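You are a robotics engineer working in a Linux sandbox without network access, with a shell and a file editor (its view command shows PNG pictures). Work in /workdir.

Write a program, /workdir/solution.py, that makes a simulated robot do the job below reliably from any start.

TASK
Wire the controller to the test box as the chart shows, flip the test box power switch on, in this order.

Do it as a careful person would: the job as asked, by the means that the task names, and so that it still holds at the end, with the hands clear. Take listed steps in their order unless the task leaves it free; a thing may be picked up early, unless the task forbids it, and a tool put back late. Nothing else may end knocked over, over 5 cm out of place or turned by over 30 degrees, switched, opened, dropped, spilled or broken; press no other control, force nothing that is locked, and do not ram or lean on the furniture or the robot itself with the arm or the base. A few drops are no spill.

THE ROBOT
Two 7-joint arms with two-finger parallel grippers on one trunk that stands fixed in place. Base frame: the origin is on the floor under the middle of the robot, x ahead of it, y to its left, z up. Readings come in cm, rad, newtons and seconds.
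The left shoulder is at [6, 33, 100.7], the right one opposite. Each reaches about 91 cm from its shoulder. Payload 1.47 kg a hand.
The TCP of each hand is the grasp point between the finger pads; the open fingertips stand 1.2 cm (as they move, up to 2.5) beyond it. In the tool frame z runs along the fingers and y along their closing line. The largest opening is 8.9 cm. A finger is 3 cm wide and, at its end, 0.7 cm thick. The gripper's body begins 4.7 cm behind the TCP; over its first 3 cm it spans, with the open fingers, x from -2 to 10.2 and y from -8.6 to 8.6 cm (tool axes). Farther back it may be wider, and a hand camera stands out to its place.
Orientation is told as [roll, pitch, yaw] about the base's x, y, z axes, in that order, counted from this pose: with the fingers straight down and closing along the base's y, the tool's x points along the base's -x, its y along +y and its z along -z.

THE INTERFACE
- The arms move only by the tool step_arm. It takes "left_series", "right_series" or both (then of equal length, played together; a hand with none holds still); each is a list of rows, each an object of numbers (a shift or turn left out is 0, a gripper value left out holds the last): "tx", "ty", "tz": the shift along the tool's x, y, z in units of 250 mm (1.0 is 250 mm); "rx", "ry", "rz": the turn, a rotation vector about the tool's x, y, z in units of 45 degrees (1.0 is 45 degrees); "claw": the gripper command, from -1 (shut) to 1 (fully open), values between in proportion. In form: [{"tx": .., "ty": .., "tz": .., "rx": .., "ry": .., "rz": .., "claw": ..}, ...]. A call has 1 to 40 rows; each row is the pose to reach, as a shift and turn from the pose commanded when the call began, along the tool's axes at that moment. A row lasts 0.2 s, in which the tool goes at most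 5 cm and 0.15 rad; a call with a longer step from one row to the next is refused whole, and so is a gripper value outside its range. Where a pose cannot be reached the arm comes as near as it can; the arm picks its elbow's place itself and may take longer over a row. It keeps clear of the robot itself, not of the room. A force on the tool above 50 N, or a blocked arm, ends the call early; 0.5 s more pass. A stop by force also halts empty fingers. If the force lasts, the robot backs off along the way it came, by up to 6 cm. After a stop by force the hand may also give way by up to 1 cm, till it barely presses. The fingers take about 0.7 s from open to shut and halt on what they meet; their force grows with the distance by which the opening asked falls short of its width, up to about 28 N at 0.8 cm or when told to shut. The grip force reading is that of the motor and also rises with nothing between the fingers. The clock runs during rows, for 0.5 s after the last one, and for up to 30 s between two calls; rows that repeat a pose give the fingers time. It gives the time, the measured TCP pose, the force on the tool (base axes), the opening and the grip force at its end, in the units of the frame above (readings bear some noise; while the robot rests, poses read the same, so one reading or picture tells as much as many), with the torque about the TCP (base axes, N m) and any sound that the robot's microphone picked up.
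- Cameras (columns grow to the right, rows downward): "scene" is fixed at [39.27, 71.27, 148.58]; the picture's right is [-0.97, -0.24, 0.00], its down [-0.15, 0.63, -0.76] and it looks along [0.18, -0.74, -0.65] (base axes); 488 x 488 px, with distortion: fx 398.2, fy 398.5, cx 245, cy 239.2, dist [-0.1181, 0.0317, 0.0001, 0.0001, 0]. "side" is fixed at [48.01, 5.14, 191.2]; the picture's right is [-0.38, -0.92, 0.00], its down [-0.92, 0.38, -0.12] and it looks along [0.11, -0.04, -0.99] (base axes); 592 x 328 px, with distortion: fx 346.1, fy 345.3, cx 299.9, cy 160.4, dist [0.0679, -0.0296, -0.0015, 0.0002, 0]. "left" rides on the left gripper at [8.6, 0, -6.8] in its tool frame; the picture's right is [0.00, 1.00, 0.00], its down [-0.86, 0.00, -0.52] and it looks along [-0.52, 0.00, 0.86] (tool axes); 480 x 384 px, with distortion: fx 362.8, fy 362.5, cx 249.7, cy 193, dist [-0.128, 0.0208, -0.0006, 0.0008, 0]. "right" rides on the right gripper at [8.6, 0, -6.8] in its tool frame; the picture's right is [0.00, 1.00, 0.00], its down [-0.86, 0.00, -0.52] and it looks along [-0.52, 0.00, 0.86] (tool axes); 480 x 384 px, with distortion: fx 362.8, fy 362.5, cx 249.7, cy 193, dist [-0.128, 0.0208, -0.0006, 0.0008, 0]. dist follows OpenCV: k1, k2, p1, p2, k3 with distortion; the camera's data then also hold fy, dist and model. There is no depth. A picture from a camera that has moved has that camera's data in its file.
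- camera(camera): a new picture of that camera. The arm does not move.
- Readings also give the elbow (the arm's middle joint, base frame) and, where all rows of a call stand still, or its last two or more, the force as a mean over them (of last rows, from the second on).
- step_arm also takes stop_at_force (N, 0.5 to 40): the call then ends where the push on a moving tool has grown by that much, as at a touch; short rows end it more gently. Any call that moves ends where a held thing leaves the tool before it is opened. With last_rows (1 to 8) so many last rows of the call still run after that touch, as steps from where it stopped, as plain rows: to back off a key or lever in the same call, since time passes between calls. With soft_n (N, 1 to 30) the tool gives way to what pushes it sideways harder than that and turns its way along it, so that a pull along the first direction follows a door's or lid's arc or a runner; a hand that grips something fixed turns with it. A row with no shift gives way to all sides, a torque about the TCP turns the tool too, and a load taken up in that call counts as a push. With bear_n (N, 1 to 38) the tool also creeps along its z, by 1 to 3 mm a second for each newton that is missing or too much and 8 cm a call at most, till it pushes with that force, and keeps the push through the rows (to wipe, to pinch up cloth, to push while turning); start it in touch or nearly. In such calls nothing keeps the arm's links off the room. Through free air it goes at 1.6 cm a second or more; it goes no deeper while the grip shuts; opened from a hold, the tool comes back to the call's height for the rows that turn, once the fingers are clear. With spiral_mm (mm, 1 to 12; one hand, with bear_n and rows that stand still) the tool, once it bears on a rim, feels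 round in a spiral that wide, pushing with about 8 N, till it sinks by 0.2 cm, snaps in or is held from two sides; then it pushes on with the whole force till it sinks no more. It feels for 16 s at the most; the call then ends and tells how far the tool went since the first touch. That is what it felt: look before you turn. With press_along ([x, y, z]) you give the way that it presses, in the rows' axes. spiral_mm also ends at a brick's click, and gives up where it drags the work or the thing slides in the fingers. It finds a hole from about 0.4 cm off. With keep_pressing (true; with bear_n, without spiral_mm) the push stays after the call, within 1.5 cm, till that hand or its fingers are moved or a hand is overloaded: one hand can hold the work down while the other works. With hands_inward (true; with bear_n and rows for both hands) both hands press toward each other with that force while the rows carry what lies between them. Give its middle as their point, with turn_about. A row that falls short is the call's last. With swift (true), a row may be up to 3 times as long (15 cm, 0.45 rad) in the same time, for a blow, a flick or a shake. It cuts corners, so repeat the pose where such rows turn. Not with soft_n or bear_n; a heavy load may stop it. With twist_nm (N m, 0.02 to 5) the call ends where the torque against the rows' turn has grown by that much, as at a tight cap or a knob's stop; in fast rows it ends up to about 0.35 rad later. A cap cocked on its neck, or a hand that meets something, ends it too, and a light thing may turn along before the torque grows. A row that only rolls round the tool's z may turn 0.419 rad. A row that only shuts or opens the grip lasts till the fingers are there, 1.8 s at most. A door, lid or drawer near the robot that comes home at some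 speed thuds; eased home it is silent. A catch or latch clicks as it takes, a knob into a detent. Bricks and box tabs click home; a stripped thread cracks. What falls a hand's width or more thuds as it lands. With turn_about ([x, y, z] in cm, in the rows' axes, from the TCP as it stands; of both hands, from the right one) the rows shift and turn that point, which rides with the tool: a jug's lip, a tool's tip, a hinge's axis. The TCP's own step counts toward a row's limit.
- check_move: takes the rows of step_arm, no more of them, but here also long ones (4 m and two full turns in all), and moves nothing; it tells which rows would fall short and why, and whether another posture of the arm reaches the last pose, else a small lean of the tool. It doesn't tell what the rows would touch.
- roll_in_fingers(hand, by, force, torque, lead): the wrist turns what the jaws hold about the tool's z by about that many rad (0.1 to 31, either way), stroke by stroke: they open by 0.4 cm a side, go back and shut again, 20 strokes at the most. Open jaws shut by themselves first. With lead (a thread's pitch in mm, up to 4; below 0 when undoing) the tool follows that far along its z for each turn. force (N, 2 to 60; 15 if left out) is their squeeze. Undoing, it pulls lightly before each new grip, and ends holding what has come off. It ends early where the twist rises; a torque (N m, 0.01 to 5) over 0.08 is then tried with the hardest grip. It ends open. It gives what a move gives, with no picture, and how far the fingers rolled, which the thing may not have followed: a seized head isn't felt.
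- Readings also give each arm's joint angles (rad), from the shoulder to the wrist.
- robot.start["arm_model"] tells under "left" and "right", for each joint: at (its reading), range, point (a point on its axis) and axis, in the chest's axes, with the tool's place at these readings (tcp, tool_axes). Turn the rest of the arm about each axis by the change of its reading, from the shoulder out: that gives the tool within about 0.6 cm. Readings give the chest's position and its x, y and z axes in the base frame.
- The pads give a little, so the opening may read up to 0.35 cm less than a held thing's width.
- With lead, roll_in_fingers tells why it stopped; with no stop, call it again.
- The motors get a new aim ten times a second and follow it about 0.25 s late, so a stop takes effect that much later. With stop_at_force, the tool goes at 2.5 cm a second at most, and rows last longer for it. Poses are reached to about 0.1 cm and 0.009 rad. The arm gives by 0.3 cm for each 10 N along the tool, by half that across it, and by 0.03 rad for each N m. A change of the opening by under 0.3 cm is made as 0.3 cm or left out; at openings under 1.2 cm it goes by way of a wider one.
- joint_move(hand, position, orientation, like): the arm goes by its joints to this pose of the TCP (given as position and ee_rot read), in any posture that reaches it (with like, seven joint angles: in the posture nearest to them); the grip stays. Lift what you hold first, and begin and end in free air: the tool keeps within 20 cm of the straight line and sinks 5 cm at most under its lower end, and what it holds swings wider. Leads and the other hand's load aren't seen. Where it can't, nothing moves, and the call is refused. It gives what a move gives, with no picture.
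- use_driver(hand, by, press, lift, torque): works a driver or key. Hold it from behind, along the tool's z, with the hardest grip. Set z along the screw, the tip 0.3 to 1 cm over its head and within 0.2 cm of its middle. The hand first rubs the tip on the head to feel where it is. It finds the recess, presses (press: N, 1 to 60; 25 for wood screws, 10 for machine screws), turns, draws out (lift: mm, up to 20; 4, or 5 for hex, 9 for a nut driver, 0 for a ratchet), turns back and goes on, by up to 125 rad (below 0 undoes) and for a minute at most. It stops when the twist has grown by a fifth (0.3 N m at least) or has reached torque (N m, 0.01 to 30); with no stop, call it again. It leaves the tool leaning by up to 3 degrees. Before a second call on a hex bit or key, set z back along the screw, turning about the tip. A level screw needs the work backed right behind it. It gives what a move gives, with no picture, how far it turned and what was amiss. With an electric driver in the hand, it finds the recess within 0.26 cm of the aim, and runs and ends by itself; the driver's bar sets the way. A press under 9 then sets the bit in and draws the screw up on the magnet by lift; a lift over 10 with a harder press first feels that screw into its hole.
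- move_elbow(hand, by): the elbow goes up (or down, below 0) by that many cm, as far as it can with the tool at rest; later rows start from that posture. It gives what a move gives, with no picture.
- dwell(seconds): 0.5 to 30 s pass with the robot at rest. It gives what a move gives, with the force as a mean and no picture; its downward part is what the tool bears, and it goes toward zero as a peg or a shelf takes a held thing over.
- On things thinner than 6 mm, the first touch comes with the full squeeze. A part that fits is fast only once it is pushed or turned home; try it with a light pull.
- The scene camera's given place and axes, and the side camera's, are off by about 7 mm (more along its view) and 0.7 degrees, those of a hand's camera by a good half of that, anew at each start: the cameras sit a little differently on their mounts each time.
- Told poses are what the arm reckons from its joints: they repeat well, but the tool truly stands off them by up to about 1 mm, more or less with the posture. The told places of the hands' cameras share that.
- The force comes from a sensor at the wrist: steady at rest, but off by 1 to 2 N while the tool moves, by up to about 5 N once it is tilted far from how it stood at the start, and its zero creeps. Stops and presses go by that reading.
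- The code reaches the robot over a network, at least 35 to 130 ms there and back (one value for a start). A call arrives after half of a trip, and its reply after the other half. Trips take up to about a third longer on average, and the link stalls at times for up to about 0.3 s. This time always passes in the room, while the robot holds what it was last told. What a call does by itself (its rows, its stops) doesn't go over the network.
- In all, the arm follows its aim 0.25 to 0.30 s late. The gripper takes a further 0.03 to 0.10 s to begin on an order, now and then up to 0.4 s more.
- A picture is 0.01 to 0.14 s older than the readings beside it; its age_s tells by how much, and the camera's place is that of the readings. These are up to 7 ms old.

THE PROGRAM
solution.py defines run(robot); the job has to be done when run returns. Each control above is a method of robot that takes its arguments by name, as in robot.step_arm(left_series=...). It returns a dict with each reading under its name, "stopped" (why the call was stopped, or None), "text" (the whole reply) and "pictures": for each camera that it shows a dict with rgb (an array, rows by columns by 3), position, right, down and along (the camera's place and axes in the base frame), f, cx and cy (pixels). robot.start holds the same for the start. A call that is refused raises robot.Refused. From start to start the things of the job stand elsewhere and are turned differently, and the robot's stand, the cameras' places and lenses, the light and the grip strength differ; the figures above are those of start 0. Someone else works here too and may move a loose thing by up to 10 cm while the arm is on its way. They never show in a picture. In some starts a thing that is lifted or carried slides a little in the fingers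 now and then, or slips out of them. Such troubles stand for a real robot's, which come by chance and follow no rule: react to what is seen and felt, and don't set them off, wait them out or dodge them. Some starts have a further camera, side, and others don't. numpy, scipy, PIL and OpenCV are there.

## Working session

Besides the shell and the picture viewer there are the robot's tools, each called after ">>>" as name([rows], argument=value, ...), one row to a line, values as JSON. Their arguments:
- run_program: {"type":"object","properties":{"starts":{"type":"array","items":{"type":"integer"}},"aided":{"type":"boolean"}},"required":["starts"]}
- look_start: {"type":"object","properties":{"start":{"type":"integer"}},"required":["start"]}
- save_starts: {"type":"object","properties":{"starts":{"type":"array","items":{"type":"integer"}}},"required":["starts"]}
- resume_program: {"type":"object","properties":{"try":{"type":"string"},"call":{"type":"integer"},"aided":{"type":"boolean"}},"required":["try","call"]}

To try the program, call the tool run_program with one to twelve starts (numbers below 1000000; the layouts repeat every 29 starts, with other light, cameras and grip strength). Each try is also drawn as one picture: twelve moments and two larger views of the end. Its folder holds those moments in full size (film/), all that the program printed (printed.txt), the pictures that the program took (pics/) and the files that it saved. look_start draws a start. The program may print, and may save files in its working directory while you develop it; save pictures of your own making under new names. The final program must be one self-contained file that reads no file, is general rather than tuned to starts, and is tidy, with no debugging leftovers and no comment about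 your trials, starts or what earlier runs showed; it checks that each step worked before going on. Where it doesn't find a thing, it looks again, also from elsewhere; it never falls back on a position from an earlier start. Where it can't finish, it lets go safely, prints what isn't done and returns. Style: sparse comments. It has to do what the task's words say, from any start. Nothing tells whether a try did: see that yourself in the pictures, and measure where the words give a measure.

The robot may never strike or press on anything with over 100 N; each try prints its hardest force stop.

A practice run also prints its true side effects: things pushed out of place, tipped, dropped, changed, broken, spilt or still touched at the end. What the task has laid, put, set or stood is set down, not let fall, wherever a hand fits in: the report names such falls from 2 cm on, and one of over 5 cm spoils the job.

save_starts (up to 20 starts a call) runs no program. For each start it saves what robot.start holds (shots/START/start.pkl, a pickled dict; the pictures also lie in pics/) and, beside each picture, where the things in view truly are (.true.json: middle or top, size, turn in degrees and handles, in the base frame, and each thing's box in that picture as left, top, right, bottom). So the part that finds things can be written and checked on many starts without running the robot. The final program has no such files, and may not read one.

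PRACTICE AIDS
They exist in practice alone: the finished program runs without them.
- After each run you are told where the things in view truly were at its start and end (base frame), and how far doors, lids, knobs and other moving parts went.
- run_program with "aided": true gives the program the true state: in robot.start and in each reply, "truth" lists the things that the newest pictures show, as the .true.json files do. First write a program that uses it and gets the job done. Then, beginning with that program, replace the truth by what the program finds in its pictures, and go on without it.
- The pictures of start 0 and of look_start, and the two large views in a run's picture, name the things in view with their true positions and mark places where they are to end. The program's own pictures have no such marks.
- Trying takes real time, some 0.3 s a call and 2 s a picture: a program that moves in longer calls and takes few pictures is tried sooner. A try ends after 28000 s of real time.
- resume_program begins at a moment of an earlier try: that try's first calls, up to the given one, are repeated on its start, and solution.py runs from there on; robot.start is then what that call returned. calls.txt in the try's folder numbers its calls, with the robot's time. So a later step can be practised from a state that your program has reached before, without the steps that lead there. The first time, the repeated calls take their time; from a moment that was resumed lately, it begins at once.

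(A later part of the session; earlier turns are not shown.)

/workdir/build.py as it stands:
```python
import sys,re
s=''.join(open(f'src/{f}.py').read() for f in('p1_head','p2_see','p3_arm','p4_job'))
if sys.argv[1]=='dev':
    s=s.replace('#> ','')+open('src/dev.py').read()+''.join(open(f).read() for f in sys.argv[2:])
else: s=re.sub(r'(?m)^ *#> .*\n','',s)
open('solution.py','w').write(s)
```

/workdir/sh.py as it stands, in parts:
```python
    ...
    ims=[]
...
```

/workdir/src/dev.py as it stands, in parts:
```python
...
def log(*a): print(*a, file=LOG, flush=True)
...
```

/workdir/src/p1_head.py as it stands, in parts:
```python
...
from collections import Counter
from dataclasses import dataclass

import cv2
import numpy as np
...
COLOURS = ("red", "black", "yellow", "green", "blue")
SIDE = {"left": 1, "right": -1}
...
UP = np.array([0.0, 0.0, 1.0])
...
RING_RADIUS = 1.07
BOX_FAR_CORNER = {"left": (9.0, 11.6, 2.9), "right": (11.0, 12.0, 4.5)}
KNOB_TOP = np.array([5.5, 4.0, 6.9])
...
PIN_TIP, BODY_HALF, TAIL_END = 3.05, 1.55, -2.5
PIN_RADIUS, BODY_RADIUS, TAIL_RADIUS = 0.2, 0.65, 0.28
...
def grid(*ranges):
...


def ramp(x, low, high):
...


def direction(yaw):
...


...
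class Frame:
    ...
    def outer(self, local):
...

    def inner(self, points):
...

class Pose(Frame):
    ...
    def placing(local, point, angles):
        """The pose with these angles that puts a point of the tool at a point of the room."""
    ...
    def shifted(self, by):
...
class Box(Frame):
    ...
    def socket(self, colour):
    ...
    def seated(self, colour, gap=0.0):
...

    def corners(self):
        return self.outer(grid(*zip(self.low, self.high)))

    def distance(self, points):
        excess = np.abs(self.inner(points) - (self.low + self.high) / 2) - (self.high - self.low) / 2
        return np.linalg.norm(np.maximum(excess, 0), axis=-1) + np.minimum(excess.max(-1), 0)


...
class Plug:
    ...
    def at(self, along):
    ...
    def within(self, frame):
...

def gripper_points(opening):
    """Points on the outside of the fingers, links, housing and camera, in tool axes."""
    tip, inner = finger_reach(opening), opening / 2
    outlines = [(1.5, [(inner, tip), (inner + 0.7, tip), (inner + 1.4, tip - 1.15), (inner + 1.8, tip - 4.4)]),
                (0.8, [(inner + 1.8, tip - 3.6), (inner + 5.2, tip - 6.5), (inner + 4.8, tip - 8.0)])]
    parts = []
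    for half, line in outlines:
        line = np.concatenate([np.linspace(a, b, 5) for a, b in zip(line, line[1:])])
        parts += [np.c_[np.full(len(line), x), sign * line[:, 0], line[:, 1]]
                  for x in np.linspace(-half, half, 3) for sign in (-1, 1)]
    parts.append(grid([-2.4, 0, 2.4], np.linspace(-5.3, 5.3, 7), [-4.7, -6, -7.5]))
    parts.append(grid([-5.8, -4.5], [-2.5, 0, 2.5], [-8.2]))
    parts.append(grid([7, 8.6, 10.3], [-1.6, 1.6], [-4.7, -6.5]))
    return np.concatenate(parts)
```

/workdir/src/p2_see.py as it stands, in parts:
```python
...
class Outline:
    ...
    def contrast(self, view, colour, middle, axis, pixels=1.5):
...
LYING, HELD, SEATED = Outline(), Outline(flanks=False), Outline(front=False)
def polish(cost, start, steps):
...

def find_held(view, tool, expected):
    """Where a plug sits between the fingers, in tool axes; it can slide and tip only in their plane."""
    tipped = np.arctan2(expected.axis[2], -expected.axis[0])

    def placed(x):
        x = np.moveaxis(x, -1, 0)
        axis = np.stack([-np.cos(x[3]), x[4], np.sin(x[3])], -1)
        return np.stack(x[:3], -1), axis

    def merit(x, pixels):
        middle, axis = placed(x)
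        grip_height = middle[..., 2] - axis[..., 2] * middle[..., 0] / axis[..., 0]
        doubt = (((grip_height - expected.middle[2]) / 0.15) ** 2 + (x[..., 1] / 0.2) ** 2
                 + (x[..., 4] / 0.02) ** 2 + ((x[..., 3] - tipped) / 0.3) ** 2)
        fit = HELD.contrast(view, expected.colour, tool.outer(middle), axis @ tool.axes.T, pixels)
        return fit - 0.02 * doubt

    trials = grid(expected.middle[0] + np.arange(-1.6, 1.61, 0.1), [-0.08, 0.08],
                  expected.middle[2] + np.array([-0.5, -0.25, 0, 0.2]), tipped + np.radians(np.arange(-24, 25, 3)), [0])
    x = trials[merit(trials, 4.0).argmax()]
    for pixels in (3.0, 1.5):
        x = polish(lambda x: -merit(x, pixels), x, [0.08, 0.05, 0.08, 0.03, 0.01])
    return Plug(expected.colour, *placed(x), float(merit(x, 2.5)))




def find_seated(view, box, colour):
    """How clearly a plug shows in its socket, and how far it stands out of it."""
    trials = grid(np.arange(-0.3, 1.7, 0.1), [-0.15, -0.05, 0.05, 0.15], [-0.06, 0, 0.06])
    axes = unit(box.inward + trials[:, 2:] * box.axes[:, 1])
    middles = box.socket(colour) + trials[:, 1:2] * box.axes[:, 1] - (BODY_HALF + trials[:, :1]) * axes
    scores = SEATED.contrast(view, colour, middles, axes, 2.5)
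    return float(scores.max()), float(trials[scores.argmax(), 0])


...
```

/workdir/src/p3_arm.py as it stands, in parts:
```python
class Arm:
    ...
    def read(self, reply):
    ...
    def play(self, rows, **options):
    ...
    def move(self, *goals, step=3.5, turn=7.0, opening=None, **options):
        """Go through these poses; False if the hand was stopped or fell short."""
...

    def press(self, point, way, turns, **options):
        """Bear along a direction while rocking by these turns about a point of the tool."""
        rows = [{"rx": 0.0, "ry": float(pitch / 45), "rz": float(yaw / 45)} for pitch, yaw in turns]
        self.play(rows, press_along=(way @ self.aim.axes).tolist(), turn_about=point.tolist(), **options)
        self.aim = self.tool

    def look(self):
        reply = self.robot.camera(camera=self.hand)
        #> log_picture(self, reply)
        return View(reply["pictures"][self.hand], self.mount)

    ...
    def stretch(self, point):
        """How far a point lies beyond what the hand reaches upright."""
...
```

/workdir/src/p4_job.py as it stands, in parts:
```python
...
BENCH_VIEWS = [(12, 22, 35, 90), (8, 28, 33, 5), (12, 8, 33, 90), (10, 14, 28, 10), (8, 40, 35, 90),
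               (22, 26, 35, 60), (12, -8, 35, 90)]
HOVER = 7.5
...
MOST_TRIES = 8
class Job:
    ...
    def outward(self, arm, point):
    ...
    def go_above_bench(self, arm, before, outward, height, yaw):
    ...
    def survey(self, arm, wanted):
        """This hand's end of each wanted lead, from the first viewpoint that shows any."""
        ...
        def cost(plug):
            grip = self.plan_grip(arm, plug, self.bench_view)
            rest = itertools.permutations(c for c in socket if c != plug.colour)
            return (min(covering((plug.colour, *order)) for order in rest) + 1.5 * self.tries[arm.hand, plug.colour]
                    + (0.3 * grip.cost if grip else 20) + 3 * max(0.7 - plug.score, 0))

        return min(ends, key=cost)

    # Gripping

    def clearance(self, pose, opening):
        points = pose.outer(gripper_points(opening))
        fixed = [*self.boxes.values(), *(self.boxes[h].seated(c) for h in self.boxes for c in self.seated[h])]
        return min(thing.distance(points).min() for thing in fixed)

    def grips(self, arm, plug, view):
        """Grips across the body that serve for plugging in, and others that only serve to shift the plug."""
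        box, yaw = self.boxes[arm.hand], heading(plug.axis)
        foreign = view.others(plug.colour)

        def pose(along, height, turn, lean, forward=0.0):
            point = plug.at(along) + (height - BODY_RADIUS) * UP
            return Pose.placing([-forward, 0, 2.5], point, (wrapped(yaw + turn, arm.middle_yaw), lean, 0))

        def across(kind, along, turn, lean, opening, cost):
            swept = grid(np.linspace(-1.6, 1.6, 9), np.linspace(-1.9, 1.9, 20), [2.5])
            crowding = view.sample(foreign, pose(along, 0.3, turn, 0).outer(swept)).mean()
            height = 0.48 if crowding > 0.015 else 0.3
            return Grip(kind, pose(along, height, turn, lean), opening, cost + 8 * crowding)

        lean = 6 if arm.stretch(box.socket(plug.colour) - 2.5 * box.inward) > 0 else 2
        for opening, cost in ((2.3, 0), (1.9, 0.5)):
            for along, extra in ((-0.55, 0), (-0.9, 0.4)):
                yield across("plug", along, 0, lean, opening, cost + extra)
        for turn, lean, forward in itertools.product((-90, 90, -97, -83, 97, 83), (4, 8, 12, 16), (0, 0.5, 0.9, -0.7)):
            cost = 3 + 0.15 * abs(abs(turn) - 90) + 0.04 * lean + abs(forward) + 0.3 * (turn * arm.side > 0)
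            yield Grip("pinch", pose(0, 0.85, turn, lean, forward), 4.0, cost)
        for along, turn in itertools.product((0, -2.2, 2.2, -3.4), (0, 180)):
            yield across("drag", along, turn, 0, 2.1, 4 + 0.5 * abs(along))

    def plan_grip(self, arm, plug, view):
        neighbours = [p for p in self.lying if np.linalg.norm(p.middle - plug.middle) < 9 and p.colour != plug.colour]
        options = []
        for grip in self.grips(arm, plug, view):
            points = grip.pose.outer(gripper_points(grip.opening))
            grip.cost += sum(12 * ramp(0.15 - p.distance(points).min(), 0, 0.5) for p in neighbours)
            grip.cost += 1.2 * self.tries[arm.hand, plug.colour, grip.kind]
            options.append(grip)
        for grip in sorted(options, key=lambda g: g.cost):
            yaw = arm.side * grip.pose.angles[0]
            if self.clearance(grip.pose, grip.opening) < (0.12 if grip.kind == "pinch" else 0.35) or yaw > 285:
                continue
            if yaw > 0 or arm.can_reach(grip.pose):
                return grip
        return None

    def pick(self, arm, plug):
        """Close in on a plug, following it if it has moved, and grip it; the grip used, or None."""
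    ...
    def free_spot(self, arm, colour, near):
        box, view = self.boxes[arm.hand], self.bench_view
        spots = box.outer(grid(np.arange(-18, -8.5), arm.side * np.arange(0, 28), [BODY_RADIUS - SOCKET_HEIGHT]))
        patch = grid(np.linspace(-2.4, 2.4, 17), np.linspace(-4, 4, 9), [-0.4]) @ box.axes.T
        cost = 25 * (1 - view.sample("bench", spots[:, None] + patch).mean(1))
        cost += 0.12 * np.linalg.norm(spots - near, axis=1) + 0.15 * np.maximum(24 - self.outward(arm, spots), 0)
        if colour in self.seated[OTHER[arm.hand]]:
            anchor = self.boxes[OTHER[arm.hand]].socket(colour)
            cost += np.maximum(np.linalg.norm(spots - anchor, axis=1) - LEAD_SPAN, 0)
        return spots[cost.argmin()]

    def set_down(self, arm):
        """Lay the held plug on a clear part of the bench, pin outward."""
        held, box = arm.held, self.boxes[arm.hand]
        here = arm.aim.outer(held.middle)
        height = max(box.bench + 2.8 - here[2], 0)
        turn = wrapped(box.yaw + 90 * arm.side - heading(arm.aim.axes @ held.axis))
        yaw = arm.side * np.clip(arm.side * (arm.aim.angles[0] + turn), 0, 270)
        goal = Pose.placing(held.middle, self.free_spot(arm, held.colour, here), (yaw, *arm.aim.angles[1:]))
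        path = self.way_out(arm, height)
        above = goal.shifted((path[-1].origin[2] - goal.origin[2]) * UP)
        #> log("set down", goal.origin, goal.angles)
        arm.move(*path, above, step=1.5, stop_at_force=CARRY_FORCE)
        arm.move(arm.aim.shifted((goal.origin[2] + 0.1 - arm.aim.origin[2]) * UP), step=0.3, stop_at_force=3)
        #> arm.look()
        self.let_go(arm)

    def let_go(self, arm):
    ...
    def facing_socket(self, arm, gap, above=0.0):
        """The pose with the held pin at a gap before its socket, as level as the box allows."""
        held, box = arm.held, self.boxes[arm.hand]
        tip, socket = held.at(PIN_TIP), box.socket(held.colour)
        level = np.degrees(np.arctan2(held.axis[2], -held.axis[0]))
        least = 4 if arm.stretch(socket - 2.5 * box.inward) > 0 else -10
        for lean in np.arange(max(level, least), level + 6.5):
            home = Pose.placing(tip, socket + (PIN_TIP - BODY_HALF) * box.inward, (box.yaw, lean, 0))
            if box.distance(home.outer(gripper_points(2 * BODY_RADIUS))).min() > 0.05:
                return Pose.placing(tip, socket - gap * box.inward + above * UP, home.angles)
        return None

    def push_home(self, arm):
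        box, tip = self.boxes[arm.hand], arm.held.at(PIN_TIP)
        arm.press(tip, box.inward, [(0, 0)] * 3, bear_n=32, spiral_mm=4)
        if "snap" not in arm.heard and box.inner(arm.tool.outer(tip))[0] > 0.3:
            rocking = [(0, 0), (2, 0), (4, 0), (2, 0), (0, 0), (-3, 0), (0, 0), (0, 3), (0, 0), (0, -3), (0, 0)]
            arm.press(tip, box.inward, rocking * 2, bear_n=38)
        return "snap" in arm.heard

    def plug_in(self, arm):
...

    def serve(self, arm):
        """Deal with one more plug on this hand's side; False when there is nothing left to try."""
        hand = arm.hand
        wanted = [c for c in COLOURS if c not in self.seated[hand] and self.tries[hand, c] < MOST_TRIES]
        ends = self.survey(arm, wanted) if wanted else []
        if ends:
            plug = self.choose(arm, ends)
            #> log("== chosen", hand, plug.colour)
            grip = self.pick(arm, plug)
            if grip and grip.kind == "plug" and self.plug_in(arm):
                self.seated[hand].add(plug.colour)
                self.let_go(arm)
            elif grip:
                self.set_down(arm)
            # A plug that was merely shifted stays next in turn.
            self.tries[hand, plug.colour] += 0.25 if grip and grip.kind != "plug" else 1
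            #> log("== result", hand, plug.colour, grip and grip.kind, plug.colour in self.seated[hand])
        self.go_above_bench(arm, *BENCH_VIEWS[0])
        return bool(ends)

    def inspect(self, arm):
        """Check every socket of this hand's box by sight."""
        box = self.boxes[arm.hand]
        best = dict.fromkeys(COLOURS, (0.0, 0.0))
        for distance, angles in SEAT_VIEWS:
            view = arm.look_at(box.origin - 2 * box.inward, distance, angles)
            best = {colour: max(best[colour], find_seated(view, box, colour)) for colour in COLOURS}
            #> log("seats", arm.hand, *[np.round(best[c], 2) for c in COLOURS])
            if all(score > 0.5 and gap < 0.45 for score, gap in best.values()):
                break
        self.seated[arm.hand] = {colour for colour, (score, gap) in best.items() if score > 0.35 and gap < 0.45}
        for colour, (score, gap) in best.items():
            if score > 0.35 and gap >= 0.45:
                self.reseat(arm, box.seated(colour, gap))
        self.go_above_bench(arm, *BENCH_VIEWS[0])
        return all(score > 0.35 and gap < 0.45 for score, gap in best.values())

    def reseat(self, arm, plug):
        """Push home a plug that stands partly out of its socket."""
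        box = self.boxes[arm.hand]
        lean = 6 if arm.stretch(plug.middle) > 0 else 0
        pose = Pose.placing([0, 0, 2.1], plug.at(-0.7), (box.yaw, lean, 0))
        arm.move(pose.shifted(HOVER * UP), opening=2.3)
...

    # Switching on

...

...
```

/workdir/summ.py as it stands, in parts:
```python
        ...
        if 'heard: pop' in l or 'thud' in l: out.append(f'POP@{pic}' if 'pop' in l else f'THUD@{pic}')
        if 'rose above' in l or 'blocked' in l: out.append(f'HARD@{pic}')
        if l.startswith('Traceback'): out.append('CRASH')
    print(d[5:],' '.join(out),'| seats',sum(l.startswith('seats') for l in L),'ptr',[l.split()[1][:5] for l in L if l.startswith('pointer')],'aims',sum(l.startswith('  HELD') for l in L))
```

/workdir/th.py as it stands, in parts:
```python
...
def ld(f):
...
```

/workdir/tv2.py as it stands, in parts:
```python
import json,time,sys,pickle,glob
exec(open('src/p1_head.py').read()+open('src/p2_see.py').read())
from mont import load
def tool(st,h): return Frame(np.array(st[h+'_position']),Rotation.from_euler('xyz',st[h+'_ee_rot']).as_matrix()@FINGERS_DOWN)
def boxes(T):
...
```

View /workdir/v/a.png

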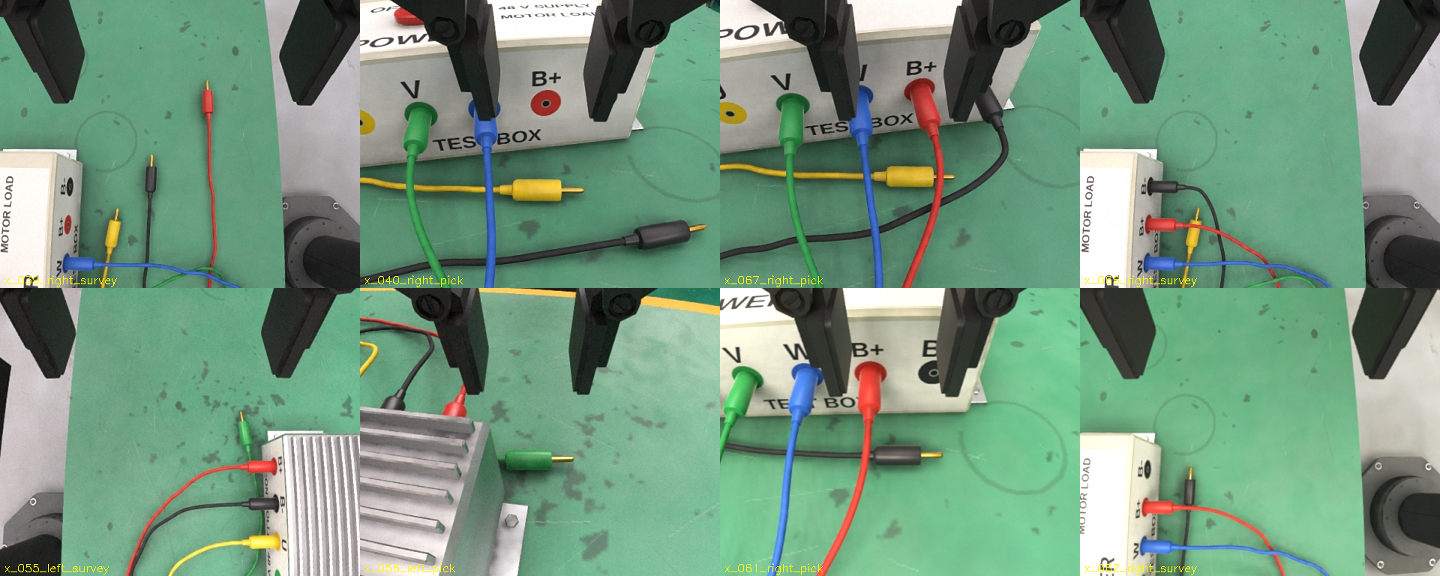

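```bash
cd /workdir && cat > th4.py <<'EOF'
from th import *
import re
np.set_printoptions(precision=2,suppress=True)
def fh(views,expected,mode):
    tipped = np.arctan2(expected.axis[2], -expected.axis[0])
    def placed(x):
        x = np.moveaxis(x, -1, 0)
        return np.stack(x[:3], -1), np.stack([-np.cos(x[3]), x[4], np.sin(x[3])], -1)
    def merit(x, pixels):
        middle, axis = placed(x)
        gh = middle[..., 2] - expected.middle[2] - axis[..., 2] * middle[..., 0] / axis[..., 0] + expected.axis[2]*expected.middle[0]/expected.axis[0]
        side=(x[..., 1] / 0.2) ** 2+(x[..., 4] / 0.02) ** 2
        fit = np.mean([HELD.contrast(v, expected.colour, t.outer(middle), axis @ t.axes.T, pixels) for v,t in views],0)
        if mode==0: return fit-.02*(side+(gh/.15)**2+((x[...,3]-tipped)/.3)**2)
        sx,st,w=[None,(.3,.1,.05),(.2,.08,.06),(.2,.12,.08)][mode]
        return fit-.02*side-w*np.log1p((gh/.1)**2+((x[...,0]-expected.middle[0])/sx)**2+((x[...,3]-tipped)/st)**2)
    trials = grid(expected.middle[0] + np.arange(-1.6, 1.61, 0.1), [-0.08, 0.08], expected.middle[2] + np.array([-0.5, -0.25, 0, 0.2]), tipped + np.radians(np.arange(-24, 25, 3)), [0])
    x = trials[merit(trials, 4.0).argmax()]
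    for pixels in (3.0, 1.5): x = polish(lambda x: -merit(x, pixels), x, [0.08, 0.05, 0.08, 0.03, 0.01])
    return Plug(expected.colour, *placed(x), float(merit(x, 2.5)))
def one(a):
    f,g=a;p,v,tl=ld(f);e=Plug(*p['held'])
    t=min([t for t in p['state']['truth'] if t['name']==e.colour+' plug'],key=lambda t:np.linalg.norm(tl.origin-t['centre']))
    out=[]
    for m in range(4):
        s=fh([(v,tl)],e,m);tilt=np.degrees(np.arcsin((tl.axes@s.axis)[2]));d=tl.outer(s.at(.35))-t['centre']
        out.append((s.score,tilt-(t['tilt']-90),d[0],d[2]+2.7*np.radians(tilt-(t['tilt']-90))))
    return f[5:-12],e.colour,t['tilt'],np.array(out)
if __name__=='__main__':
    J=[]
    for d in glob.glob('runs/012_*'):
        L=open(d+'/log.txt').read()
        for n in re.findall(r'pic (\d+) plug_in\n  HELD',L): J.append((glob.glob(f'{d}/x_{int(n):03d}_*')[0],None))
    from multiprocessing import Pool
    R=Pool(2).map(one,J);A=np.array([r[3] for r in R])
    print(len(R),'rms tilt,dx,tipz per mode\n',np.sqrt((A[:,:,1:]**2).mean(0)))
    for r in R:
        if np.abs(r[3][:,1]).max()>3.2 or abs(r[2]-90)>5: print(*r[:3],r[3][:,0],r[3][:,1].round(0),r[3][:,3])
EOF
time python3 th4.py
```

```text
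82 rms tilt,dx,tipz per mode
 [[2.69 0.25 0.21]
 [1.41 0.19 0.17]
 [1.23 0.18 0.16]
 [1.23 0.17 0.16]]
012_start6/x_028_left yellow 94 [0.78 0.78 0.78 0.77] [-3. -3. -3. -3.] [-0.2  -0.22 -0.22 -0.22]
012_start19/x_033_right green 90 [0.63 0.61 0.62 0.61] [ 7. -1. -1. -1.] [ 0.42 -0.03 -0.03 -0.04]
012_start19/x_043_right blue 101 [1.   0.94 0.9  0.89] [-4. -4. -4. -3.] [0.11 0.09 0.08 0.07]
012_start19/x_046_right blue 102 [0.99 0.87 0.8  0.75] [-1. -1. -1. -0.] [0.2  0.22 0.21 0.21]
012_start19/x_075_right green 90 [0.68 0.79 0.78 0.77] [20. -1. -1. -1.] [ 0.86 -0.01 -0.02 -0.02]
012_start26/x_070_right black 90 [0.93 0.9  0.87 0.86] [-3. -3. -3. -4.] [-0.39 -0.33 -0.32 -0.31]
012_start25/x_023_right yellow 90 [0.52 0.49 0.63 0.63] [ 6.  6.  0. -0.] [ 0.27  0.28 -0.14 -0.15]
012_start1/x_052_right green 82 [0.67 0.62 0.59 0.6 ] [2. 2. 2. 2.] [-0.35 -0.34 -0.31 -0.31]
real	0m21.177s
user	0m37.072s
sys	0m1.756s
```

```bash
cd /workdir && awk '/pic 44 /{f=1} f{print} /pic 46 /{exit}' runs/012_start19/log.txt | cut -c1-260; python3 - <<'EOF'
s=open('src/p2_see.py').read()
a=s.index('def find_held');b=s.index('def find_seated')
s=s[:a]+'''def find_held(view, tool, expected):
    """Where a plug sits between the fingers, in tool axes; it can slide and tip only in their plane."""
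    rest = np.r_[expected.middle[0], 0, expected.middle[2], expected.tipping(), 0]

    def placed(x):
        return x[..., :3], np.stack([-np.cos(x[..., 3]), x[..., 4], np.sin(x[..., 3])], -1)

    def merit(x, pixels):
        middle, axis = placed(x)
        change = ((x - rest) / [0.2, 0.2, 0.1, 0.12, 0.02]) ** 2
        doubt = 0.02 * change[..., [1, 4]].sum(-1) + 0.08 * np.log1p(change[..., [0, 2, 3]].sum(-1))
        return HELD.contrast(view, expected.colour, tool.outer(middle), axis @ tool.axes.T, pixels) - doubt

    x = rest + grid(np.arange(-1.6, 1.61, 0.1), [-0.08, 0.08], [-0.5, -0.25, 0, 0.2], np.arange(-8, 9) * 0.05, [0])
    x = x[merit(x, 4.0).argmax()]
    for pixels in (3.0, 1.5):
        x = polish(lambda x: -merit(x, pixels), x, [0.08, 0.05, 0.08, 0.03, 0.01])
    return Plug(expected.colour, *placed(x), float(merit(x, 2.5)))


'''+s[b:]
open('src/p2_see.py','w').write(s)

s=open('src/p1_head.py').read()
s=s.replace('''    def distance(self, points):
        along = np.clip''','''    def tipping(self):
        """For a held plug, the tool's lean in radians at which it lies level."""
        return np.arctan2(self.axis[2], -self.axis[0])

    def distance(self, points):
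        along = np.clip''')
s=s.replace('"left": (9.0, 11.6, 2.9)','"left": (9.0, 11.6, 4.0)')
s=s.replace('''    def corners(self):''','''    def lane_distance(self, colour, points):
        """Distance from a seated plug, the stiff start of its lead and the space beneath them."""
        x, y, z = np.moveaxis((points - self.socket(colour)) @ self.axes, -1, 0)
        beyond = np.maximum(-x - 6.0, 0)
        radius = np.where(x > -2 * BODY_HALF - 0.3, BODY_RADIUS, TAIL_RADIUS)
        return np.linalg.norm([beyond, y, np.maximum(z, 0)], axis=0) - radius

    def corners(self):''')
open('src/p1_head.py','w').write(s)
EOF
sed -n '/def choose/,/def pick/p' src/p4_job.py | head -5
```

```text
   pic 44 plug_in
  AIM tip [-0.5  -0.04 -0.06] true centre [-3.1  0.  -0.4] (135.0, 96)
      r 279.1 [ 64.2  -14.98  80.54] [-0.4 -7.8 -1. ] [-2.0, -0.1, 0.6] 1.33 stopped in row 3 (right hand): it sank and bears again, or is held from two sides; the commanded pose is now t
      r 280.7 [ 64.14 -14.97  80.62] [ -0.2 -10.8  -1. ] [-5.3, -0.2, 2.1] 1.33 stopped in row 4 (right hand): the force on the tool passed its limit at 57 N (the readings are from after the
   pic 45 plug_in
  AIM tip [ 1.15 -0.03 -0.28] true centre [-2.4  0.  -0.2] (152.0, 95)
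      r 283.3 [ 60.51 -14.92  80.59] [ -0.2 -10.9  -1. ] [0.4, 0.4, -0.3] 1.33
      r 285.6 [ 57.57 -15.01  82.54] [-0.1 -3.7  0.1] [0.4, 0.2, -0.5] 1.33
   pic 46 plug_in
    def choose(self, arm, ends):
        """The plug that is easiest to take and whose lead will least cover those still lying."""
        box = self.boxes[arm.hand]
        socket = {p.colour: self.outward(arm, box.socket(p.colour)) for p in ends}
        place = {p.colour: self.outward(arm, p.middle) for p in ends}
```

```bash
cd /workdir && python3 - <<'EOF'
s=open('src/p1_head.py').read()
s=s.replace("for x in np.linspace(-half, half, 3) for sign","for x in np.linspace(-half, half, 5) for sign")
s=s.replace("def gripper_points(opening):","@cache\ndef gripper_points(opening):").replace("from dataclasses import dataclass\n","from dataclasses import dataclass\nfrom functools import cache\n")
open('src/p1_head.py','w').write(s)

s=open('src/p3_arm.py').read()
a=s.index('    def press(');b=s.index('    def look(self)')
s=s[:a]+'''    def press(self, point, way, rows, **options):
        """Bear with a point of the tool along a direction."""
        self.play([{}] * rows, press_along=(way @ self.aim.axes).tolist(), turn_about=point.tolist(), **options)
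        self.aim = self.tool

'''+s[b:]
open('src/p3_arm.py','w').write(s)

s=open('src/p4_job.py').read()
def rep(x,y):
    global s
    assert x in s,x
    s=s.replace(x,y)
def between(x,y,new):
    global s
    a=s.index(x);b=s.index(y,a);s=s[:a]+new+s[b:]
between('    def choose(self','    # Gripping','''    def is_cramped(self, arm, plug):
        """Whether the box, or leads that will be plugged into it, keep the fingers from this plug."""
        seats = [(arm.hand, colour) for colour in COLOURS if colour != plug.colour]
        return self.clearance(next(self.grips(arm, plug, self.bench_view)), seats) < 0.35

    def choose(self, arm, candidates, ends):
        """The plug that is easiest to take and whose lead will least cover those still lying."""
        box = self.boxes[arm.hand]
        socket = {p.colour: self.outward(arm, box.socket(p.colour)) for p in ends}
        place = {p.colour: self.outward(arm, p.middle) for p in ends}

        def covering(order):
            return sum(2 * ramp(socket[a] + 7 - place[b], 0, 10) + 0.1 * (socket[a] > socket[b])
                       for a, b in itertools.combinations(order, 2))

        def cost(plug):
            grip = self.plan_grip(arm, plug, self.bench_view)
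            rest = itertools.permutations(c for c in socket if c != plug.colour)
            return (min(covering((plug.colour, *order)) for order in rest) + 1.5 * self.tries[arm.hand, plug.colour]
                    + (0.3 * grip.cost if grip else 5) + 3 * max(0.7 - plug.score, 0))

        return min(candidates, key=cost)

''')
between('    def clearance(self','    def grips(self','''    def clearance(self, grip, seats):
        points = grip.pose.outer(gripper_points(grip.opening))
        return min([box.distance(points).min() for box in self.boxes.values()]
                   + [self.boxes[hand].lane_distance(colour, points).min() for hand, colour in seats])

''')
rep('''        options = []
''','''        seats = [(hand, colour) for hand in SIDE for colour in self.seated[hand]]
        options = []
''')
rep("self.clearance(grip.pose, grip.opening) <","self.clearance(grip, seats) <")
rep("0.3 * (turn * arm.side > 0)","1.5 * (direction(yaw + turn) @ box.inward < 0)")
rep("np.arange(-18, -8.5)","np.arange(-18, -9.5)")
rep("level = np.degrees(np.arctan2(held.axis[2], -held.axis[0]))","level = np.degrees(held.tipping())")
rep("level + 6.5):","level + 4.5):")
rep("least = 4 if","least = 2 if")
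between('        arm.press(tip, box.inward, [(0, 0)] * 3','        return "snap" in arm.heard','''        arm.press(tip, box.inward, 3, bear_n=32, spiral_mm=4)
        if "snap" not in arm.heard and box.inner(arm.tool.outer(tip))[0] > 0.3:
            arm.press(tip, box.inward, 15, bear_n=38)
''')
between('    def serve(self','    def inspect(self','''    def serve(self, arm):
        """Deal with one more plug on this hand's side; False when there is nothing left to try."""
        hand = arm.hand
        wanted = [c for c in COLOURS if c not in self.seated[hand] and self.tries[hand, c] < MOST_TRIES]
        ends = self.survey(arm, wanted) if wanted else []
        if ends:
            cramped = [p for p in ends if self.is_cramped(arm, p)]
            plug = self.choose(arm, cramped or ends, ends)
            #> log("== chosen", hand, plug.colour, [p.colour for p in cramped])
            grip = self.pick(arm, plug)
            to_plug_in = grip and grip.kind == "plug" and len(cramped) < 2
            if to_plug_in and self.plug_in(arm):
                self.seated[hand].add(plug.colour)
                self.let_go(arm)
            elif grip:
                self.set_down(arm)
            elif cramped and (self.tries[hand, plug.colour] >= 2 or not self.plan_grip(arm, plug, self.bench_view)):
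                self.make_room(arm, plug)
            self.tries[hand, plug.colour] += 0.3 if grip and not to_plug_in else 1
            #> log("== result", hand, plug.colour, grip and (grip.kind if to_plug_in else "shift-" + grip.kind), plug.colour in self.seated[hand])
        self.go_above_bench(arm, *BENCH_VIEWS[0])
        return bool(ends)

''')
between('    def reseat(self','    # Switching on','''    def grip_in_socket(self, arm, plug):
        lean = 6 if arm.stretch(plug.middle - plug.axis) > 0 else 2
        pose = Pose.placing([0, 0, 2.0], plug.at(-0.7), (self.boxes[arm.hand].yaw, lean, 0))
        arm.move(pose.shifted(HOVER * UP - 3 * plug.axis), pose.shifted(4 * UP), opening=2.3)
        if arm.move(pose, step=0.5, stop_at_force=4):
            arm.grip(0)
            if 1.1 < arm.opening < 1.5:
                arm.held = plug.within(arm.tool)
        return arm.held is not None

    def reseat(self, arm, plug):
        """Push home a plug that stands partly out of its socket."""
        if self.grip_in_socket(arm, plug):
            self.push_home(arm)
        self.let_go(arm)
        self.seated[arm.hand].add(plug.colour)

    def make_room(self, arm, plug):
        """Take out the lead that most hems in a lying plug."""
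        box = self.boxes[arm.hand]
        gaps = {colour: box.lane_distance(colour, plug.middle) for colour in self.seated[arm.hand]}
        if not gaps or min(gaps.values()) > 5:
            return
        colour = min(gaps, key=gaps.get)
        #> log("== unplug", arm.hand, colour)
        if self.grip_in_socket(arm, box.seated(colour)):
            arm.move(arm.aim.shifted(-3.5 * box.inward), step=0.15, stop_at_force=40)
            self.seated[arm.hand].remove(colour)
            self.set_down(arm)
        else:
            self.let_go(arm)

''')
rep('''        held, box = arm.held, self.boxes[arm.hand]
        here = arm.aim.outer(held.middle)
''','''        if arm.opening < 0.1:
            return self.let_go(arm)
        held, box = arm.held, self.boxes[arm.hand]
        here = arm.aim.outer(held.middle)
''')
open('src/p4_job.py','w').write(s)
s=open('summ.py').read()
s=s.replace("if 'rose above' in l or","if 'passed its limit' in l and 'SHORT' not in l or").replace("        if l.startswith('Traceback')","        if l.startswith('== unplug'): out.append('UNPLUG-'+l.split()[3])\n        if l.startswith('Traceback')")
open('summ.py','w').write(s)
EOF
cat > resume.py <<'EOF'

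def _locate(self):
    import re
    for line in open_log.split("\n"):
        if line.startswith("BOX"):
            h = line.split()[1]; n = [float(x) for x in re.findall(r"-?\d+\.?\d*", line)]
            self.boxes[h] = Box(h, n[:3], n[3]); self.arms[h].mount = np.r_[n[7:10], np.radians(n[10:13])]
    for arm in self.arms.values(): self.inspect(arm)
Job.locate_boxes = _locate
EOF
(echo; echo "open_log='''"; grep ^BOX runs/012_start25/log.txt; echo "'''") > resume_log.py
python3 build.py dev resume.py resume_log.py; grep -B2 "pic 60 " runs/012_start25/log.txt | cut -c1-100
```

```text
      l 403.8 [58.97 37.79 99.5 ] [ 89.8 -20.    0. ] [-0.3, -0.2, 0.2] 8.86
      r 404.8 [ 58.96 -17.68  99.59] [-89.9 -20.   -0.3] [0.1, 0.2, 1.2] 8.89
   pic 60 survey
```

```bash
cd /workdir && grep " 404.8 s" runs/012_start25/calls.txt
```

```text
188 404.8 s step_arm
```

>>> resume_program(try="012_start25", call=188, aided=true)

```text
start 25: the program ran to its end; ended at 656 s after 129 calls; force stops 0; side effects: none; picture: runs/013_start25/film.png
truly, at the start (base frame, cm): blue lead middle [49.5, 14.3, 74.3]; blue plug middle [49.4, 45.4, 74.6], turned -180.0 degrees; blue plug middle [49.7, -16.8, 74.6], turned -180.0 degrees; red lead middle [65.1, -0.3, 74.3]; red plug middle [61.2, 30.2, 74.7], turned -159.0 degrees; red plug middle [64.2, -31.3, 74.6], turned 177.0 degrees; yellow lead middle [55.2, 19.8, 74.3]; yellow plug middle [52.7, 50.8, 74.6], turned -175.0 degrees; yellow plug middle [57.8, -11.2, 74.6], turned -175.0 degrees; black lead middle [67.9, 19.0, 74.3]; black plug middle [68.2, 50.1, 74.6], turned 179.0 degrees; black plug middle [67.5, -12.1, 74.6], turned 179.0 degrees; green lead middle [63.6, 10.6, 74.3]; green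 plug middle [64.8, 41.7, 74.6], turned 178.0 degrees; green plug middle [62.4, -20.5, 74.6], turned 178.0 degrees; test box power switch middle [76.5, -1.0, 84.2], turned to 0.0 degrees (shut 0.0, open 90.0)
truly, at the end (base frame, cm): blue lead middle [54.2, 6.8, 75.9]; blue plug middle [69.8, 16.6, 78.5], turned 90.0 degrees; blue plug middle [69.8, -5.0, 78.5], turned -90.0 degrees; red lead middle [58.1, 11.5, 75.8]; red plug middle [69.8, 33.4, 78.5], turned 90.0 degrees; red plug middle [69.8, -9.2, 78.5], turned -90.0 degrees; yellow lead middle [54.2, 14.7, 75.8]; yellow plug middle [69.8, 25.0, 78.5], turned 90.0 degrees; yellow plug middle [69.8, 3.4, 78.5], turned -90.0 degrees; black lead middle [61.6, 10.1, 75.8]; black plug middle [69.8, 29.2, 78.5], turned 90.0 degrees; black plug middle [69.8, -13.4, 78.5], turned -90.0 degrees; green lead middle [61.5, 11.9, 75.6]; green plug middle [69.8, 20.8, 78.5], turned 90.0 degrees; green plug middle [69.8, -0.8, 78.5], turned 90.0 degrees; test box power switch middle [76.5, -1.0, 84.2], turned to 90.0 degrees (shut 0.0, open 90.0)
truly, parts that move: test box power switch turns from 0 (shut) to 90 (open) degrees: 0 at the start, 0 to 90 on the way, 90 at the end
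```

```bash
cd /workdir; python3 summ.py 013; awk '/== unplug/{f=1} f{print} /== result/{if(f)exit}' runs/013_start25/log.txt | cut -c1-170 | head -16; grep -E "^seats|SHORT|pointer" runs/013_start25/log.txt | cut -c1-150; tail -3 runs/013_start25/log.txt | cut -c1-120; python3 build.py dev
```

```text
013_start25 rbla[None@7] rbla[None@9] UNPLUG-red POP@10 rbla[None@11] rred[shift-plug@15] rbla[shift-pinch@19] rred rbla | seats 7 ptr ['45.75', '-44.3'] aims 2
== unplug right red
      r 460.2 [68.55 -9.3  84.38] [-0.4  1.8  0.2] [0.1, 0.4, 1.3] 2.23
      r 462.7 [68.61 -9.3  80.43] [-0.4  1.8  0.2] [-0.1, 0.4, 1.3] 2.23
      r 463.7 [68.6  -9.28 80.44] [-0.4  1.8  0.3] [-0.2, 0.5, 1.4] 1.3
      r 469.3 [65.08 -9.19 80.44] [-0.4  1.8  0.2] [-0.1, 0.5, 1.4] 1.3 heard: pop
set down [ 60.91 -13.29  76.59] [-90.39   1.89   0.09]
      r 473.5 [ 60.94 -13.33  80.46] [-90.2   1.9   0.4] [-0.4, 0.3, 1.2] 1.33
      r 477.0 [ 60.9  -13.29  76.64] [-90.1   1.9   0.4] [0.0, 0.2, 1.4] 1.3
   pic 11 set_down
      r 478.1 [ 60.91 -13.28  76.65] [-90.1   1.9   0.4] [0.2, 0.3, 1.6] 2.2
      r 480.2 [ 60.62 -13.29  84.2 ] [-90.1   1.8   0.4] [-0.1, 0.5, 1.4] 2.16
== result right black None False
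seats left [0.98 0.  ] [ 0.96 -0.2 ] [0.89 0.1 ] [0.95 0.1 ] [0.94 0.1 ]
seats right [0.98 0.1 ] [ 0.  -0.2] [0.97 0.2 ] [0.97 0.2 ] [0.94 0.1 ]
seats right [0.98 0.1 ] [ 0.  -0.2] [0.97 0.2 ] [0.97 0.2 ] [0.95 0.1 ]
   SHORT [-0.01 -1.05  0.85] [-21.83   0.11  10.89] None
seats right [0.98 0.1 ] [0.  0.6] [0.97 0.2 ] [0.97 0.2 ] [0.95 0.1 ]
seats right [0.98 0.1 ] [ 0.1 -0.3] [0.97 0.2 ] [ 0.98 -0.1 ] [0.98 0.1 ]
   SHORT [-0.01  0.01  0.51] [ 0.13 -0.05  0.11] stopped in row 11 (right hand): the force on the tool changed by as much as was asked; the commanded
seats left [0.98 0.  ] [ 0.98 -0.2 ] [0.9 0.1] [0.92 0.1 ] [0.97 0.  ]
seats right [0.98 0.  ] [ 0.99 -0.2 ] [0.95 0.1 ] [0.96 0.1 ] [0.95 0.1 ]
pointer 45.75 17.97971785588437
   SHORT [ 0.15 -0.1   0.44] [ 7.01 -2.43  0.38] stopped in row 4 (right hand): the torque grew by the amount asked; the commanded pose is now the me
pointer -44.30769230769231 17.97971785588437
      l 647.4 [ 39.95  42.02 104.01] [29.9  0.2  0. ] [-0.2, -0.3, 0.4] 8.86
      r 653.0 [ 45.8  -31.78 101.72] [-79.2  -1.7  -3.9] [-0.4, 0.2, 1.5] 2.59
      r 655.5 [ 39.85 -41.87 103.91] [-30.2  -0.    0.2] [-0.5, 0.3, 1.6] 2.59
```

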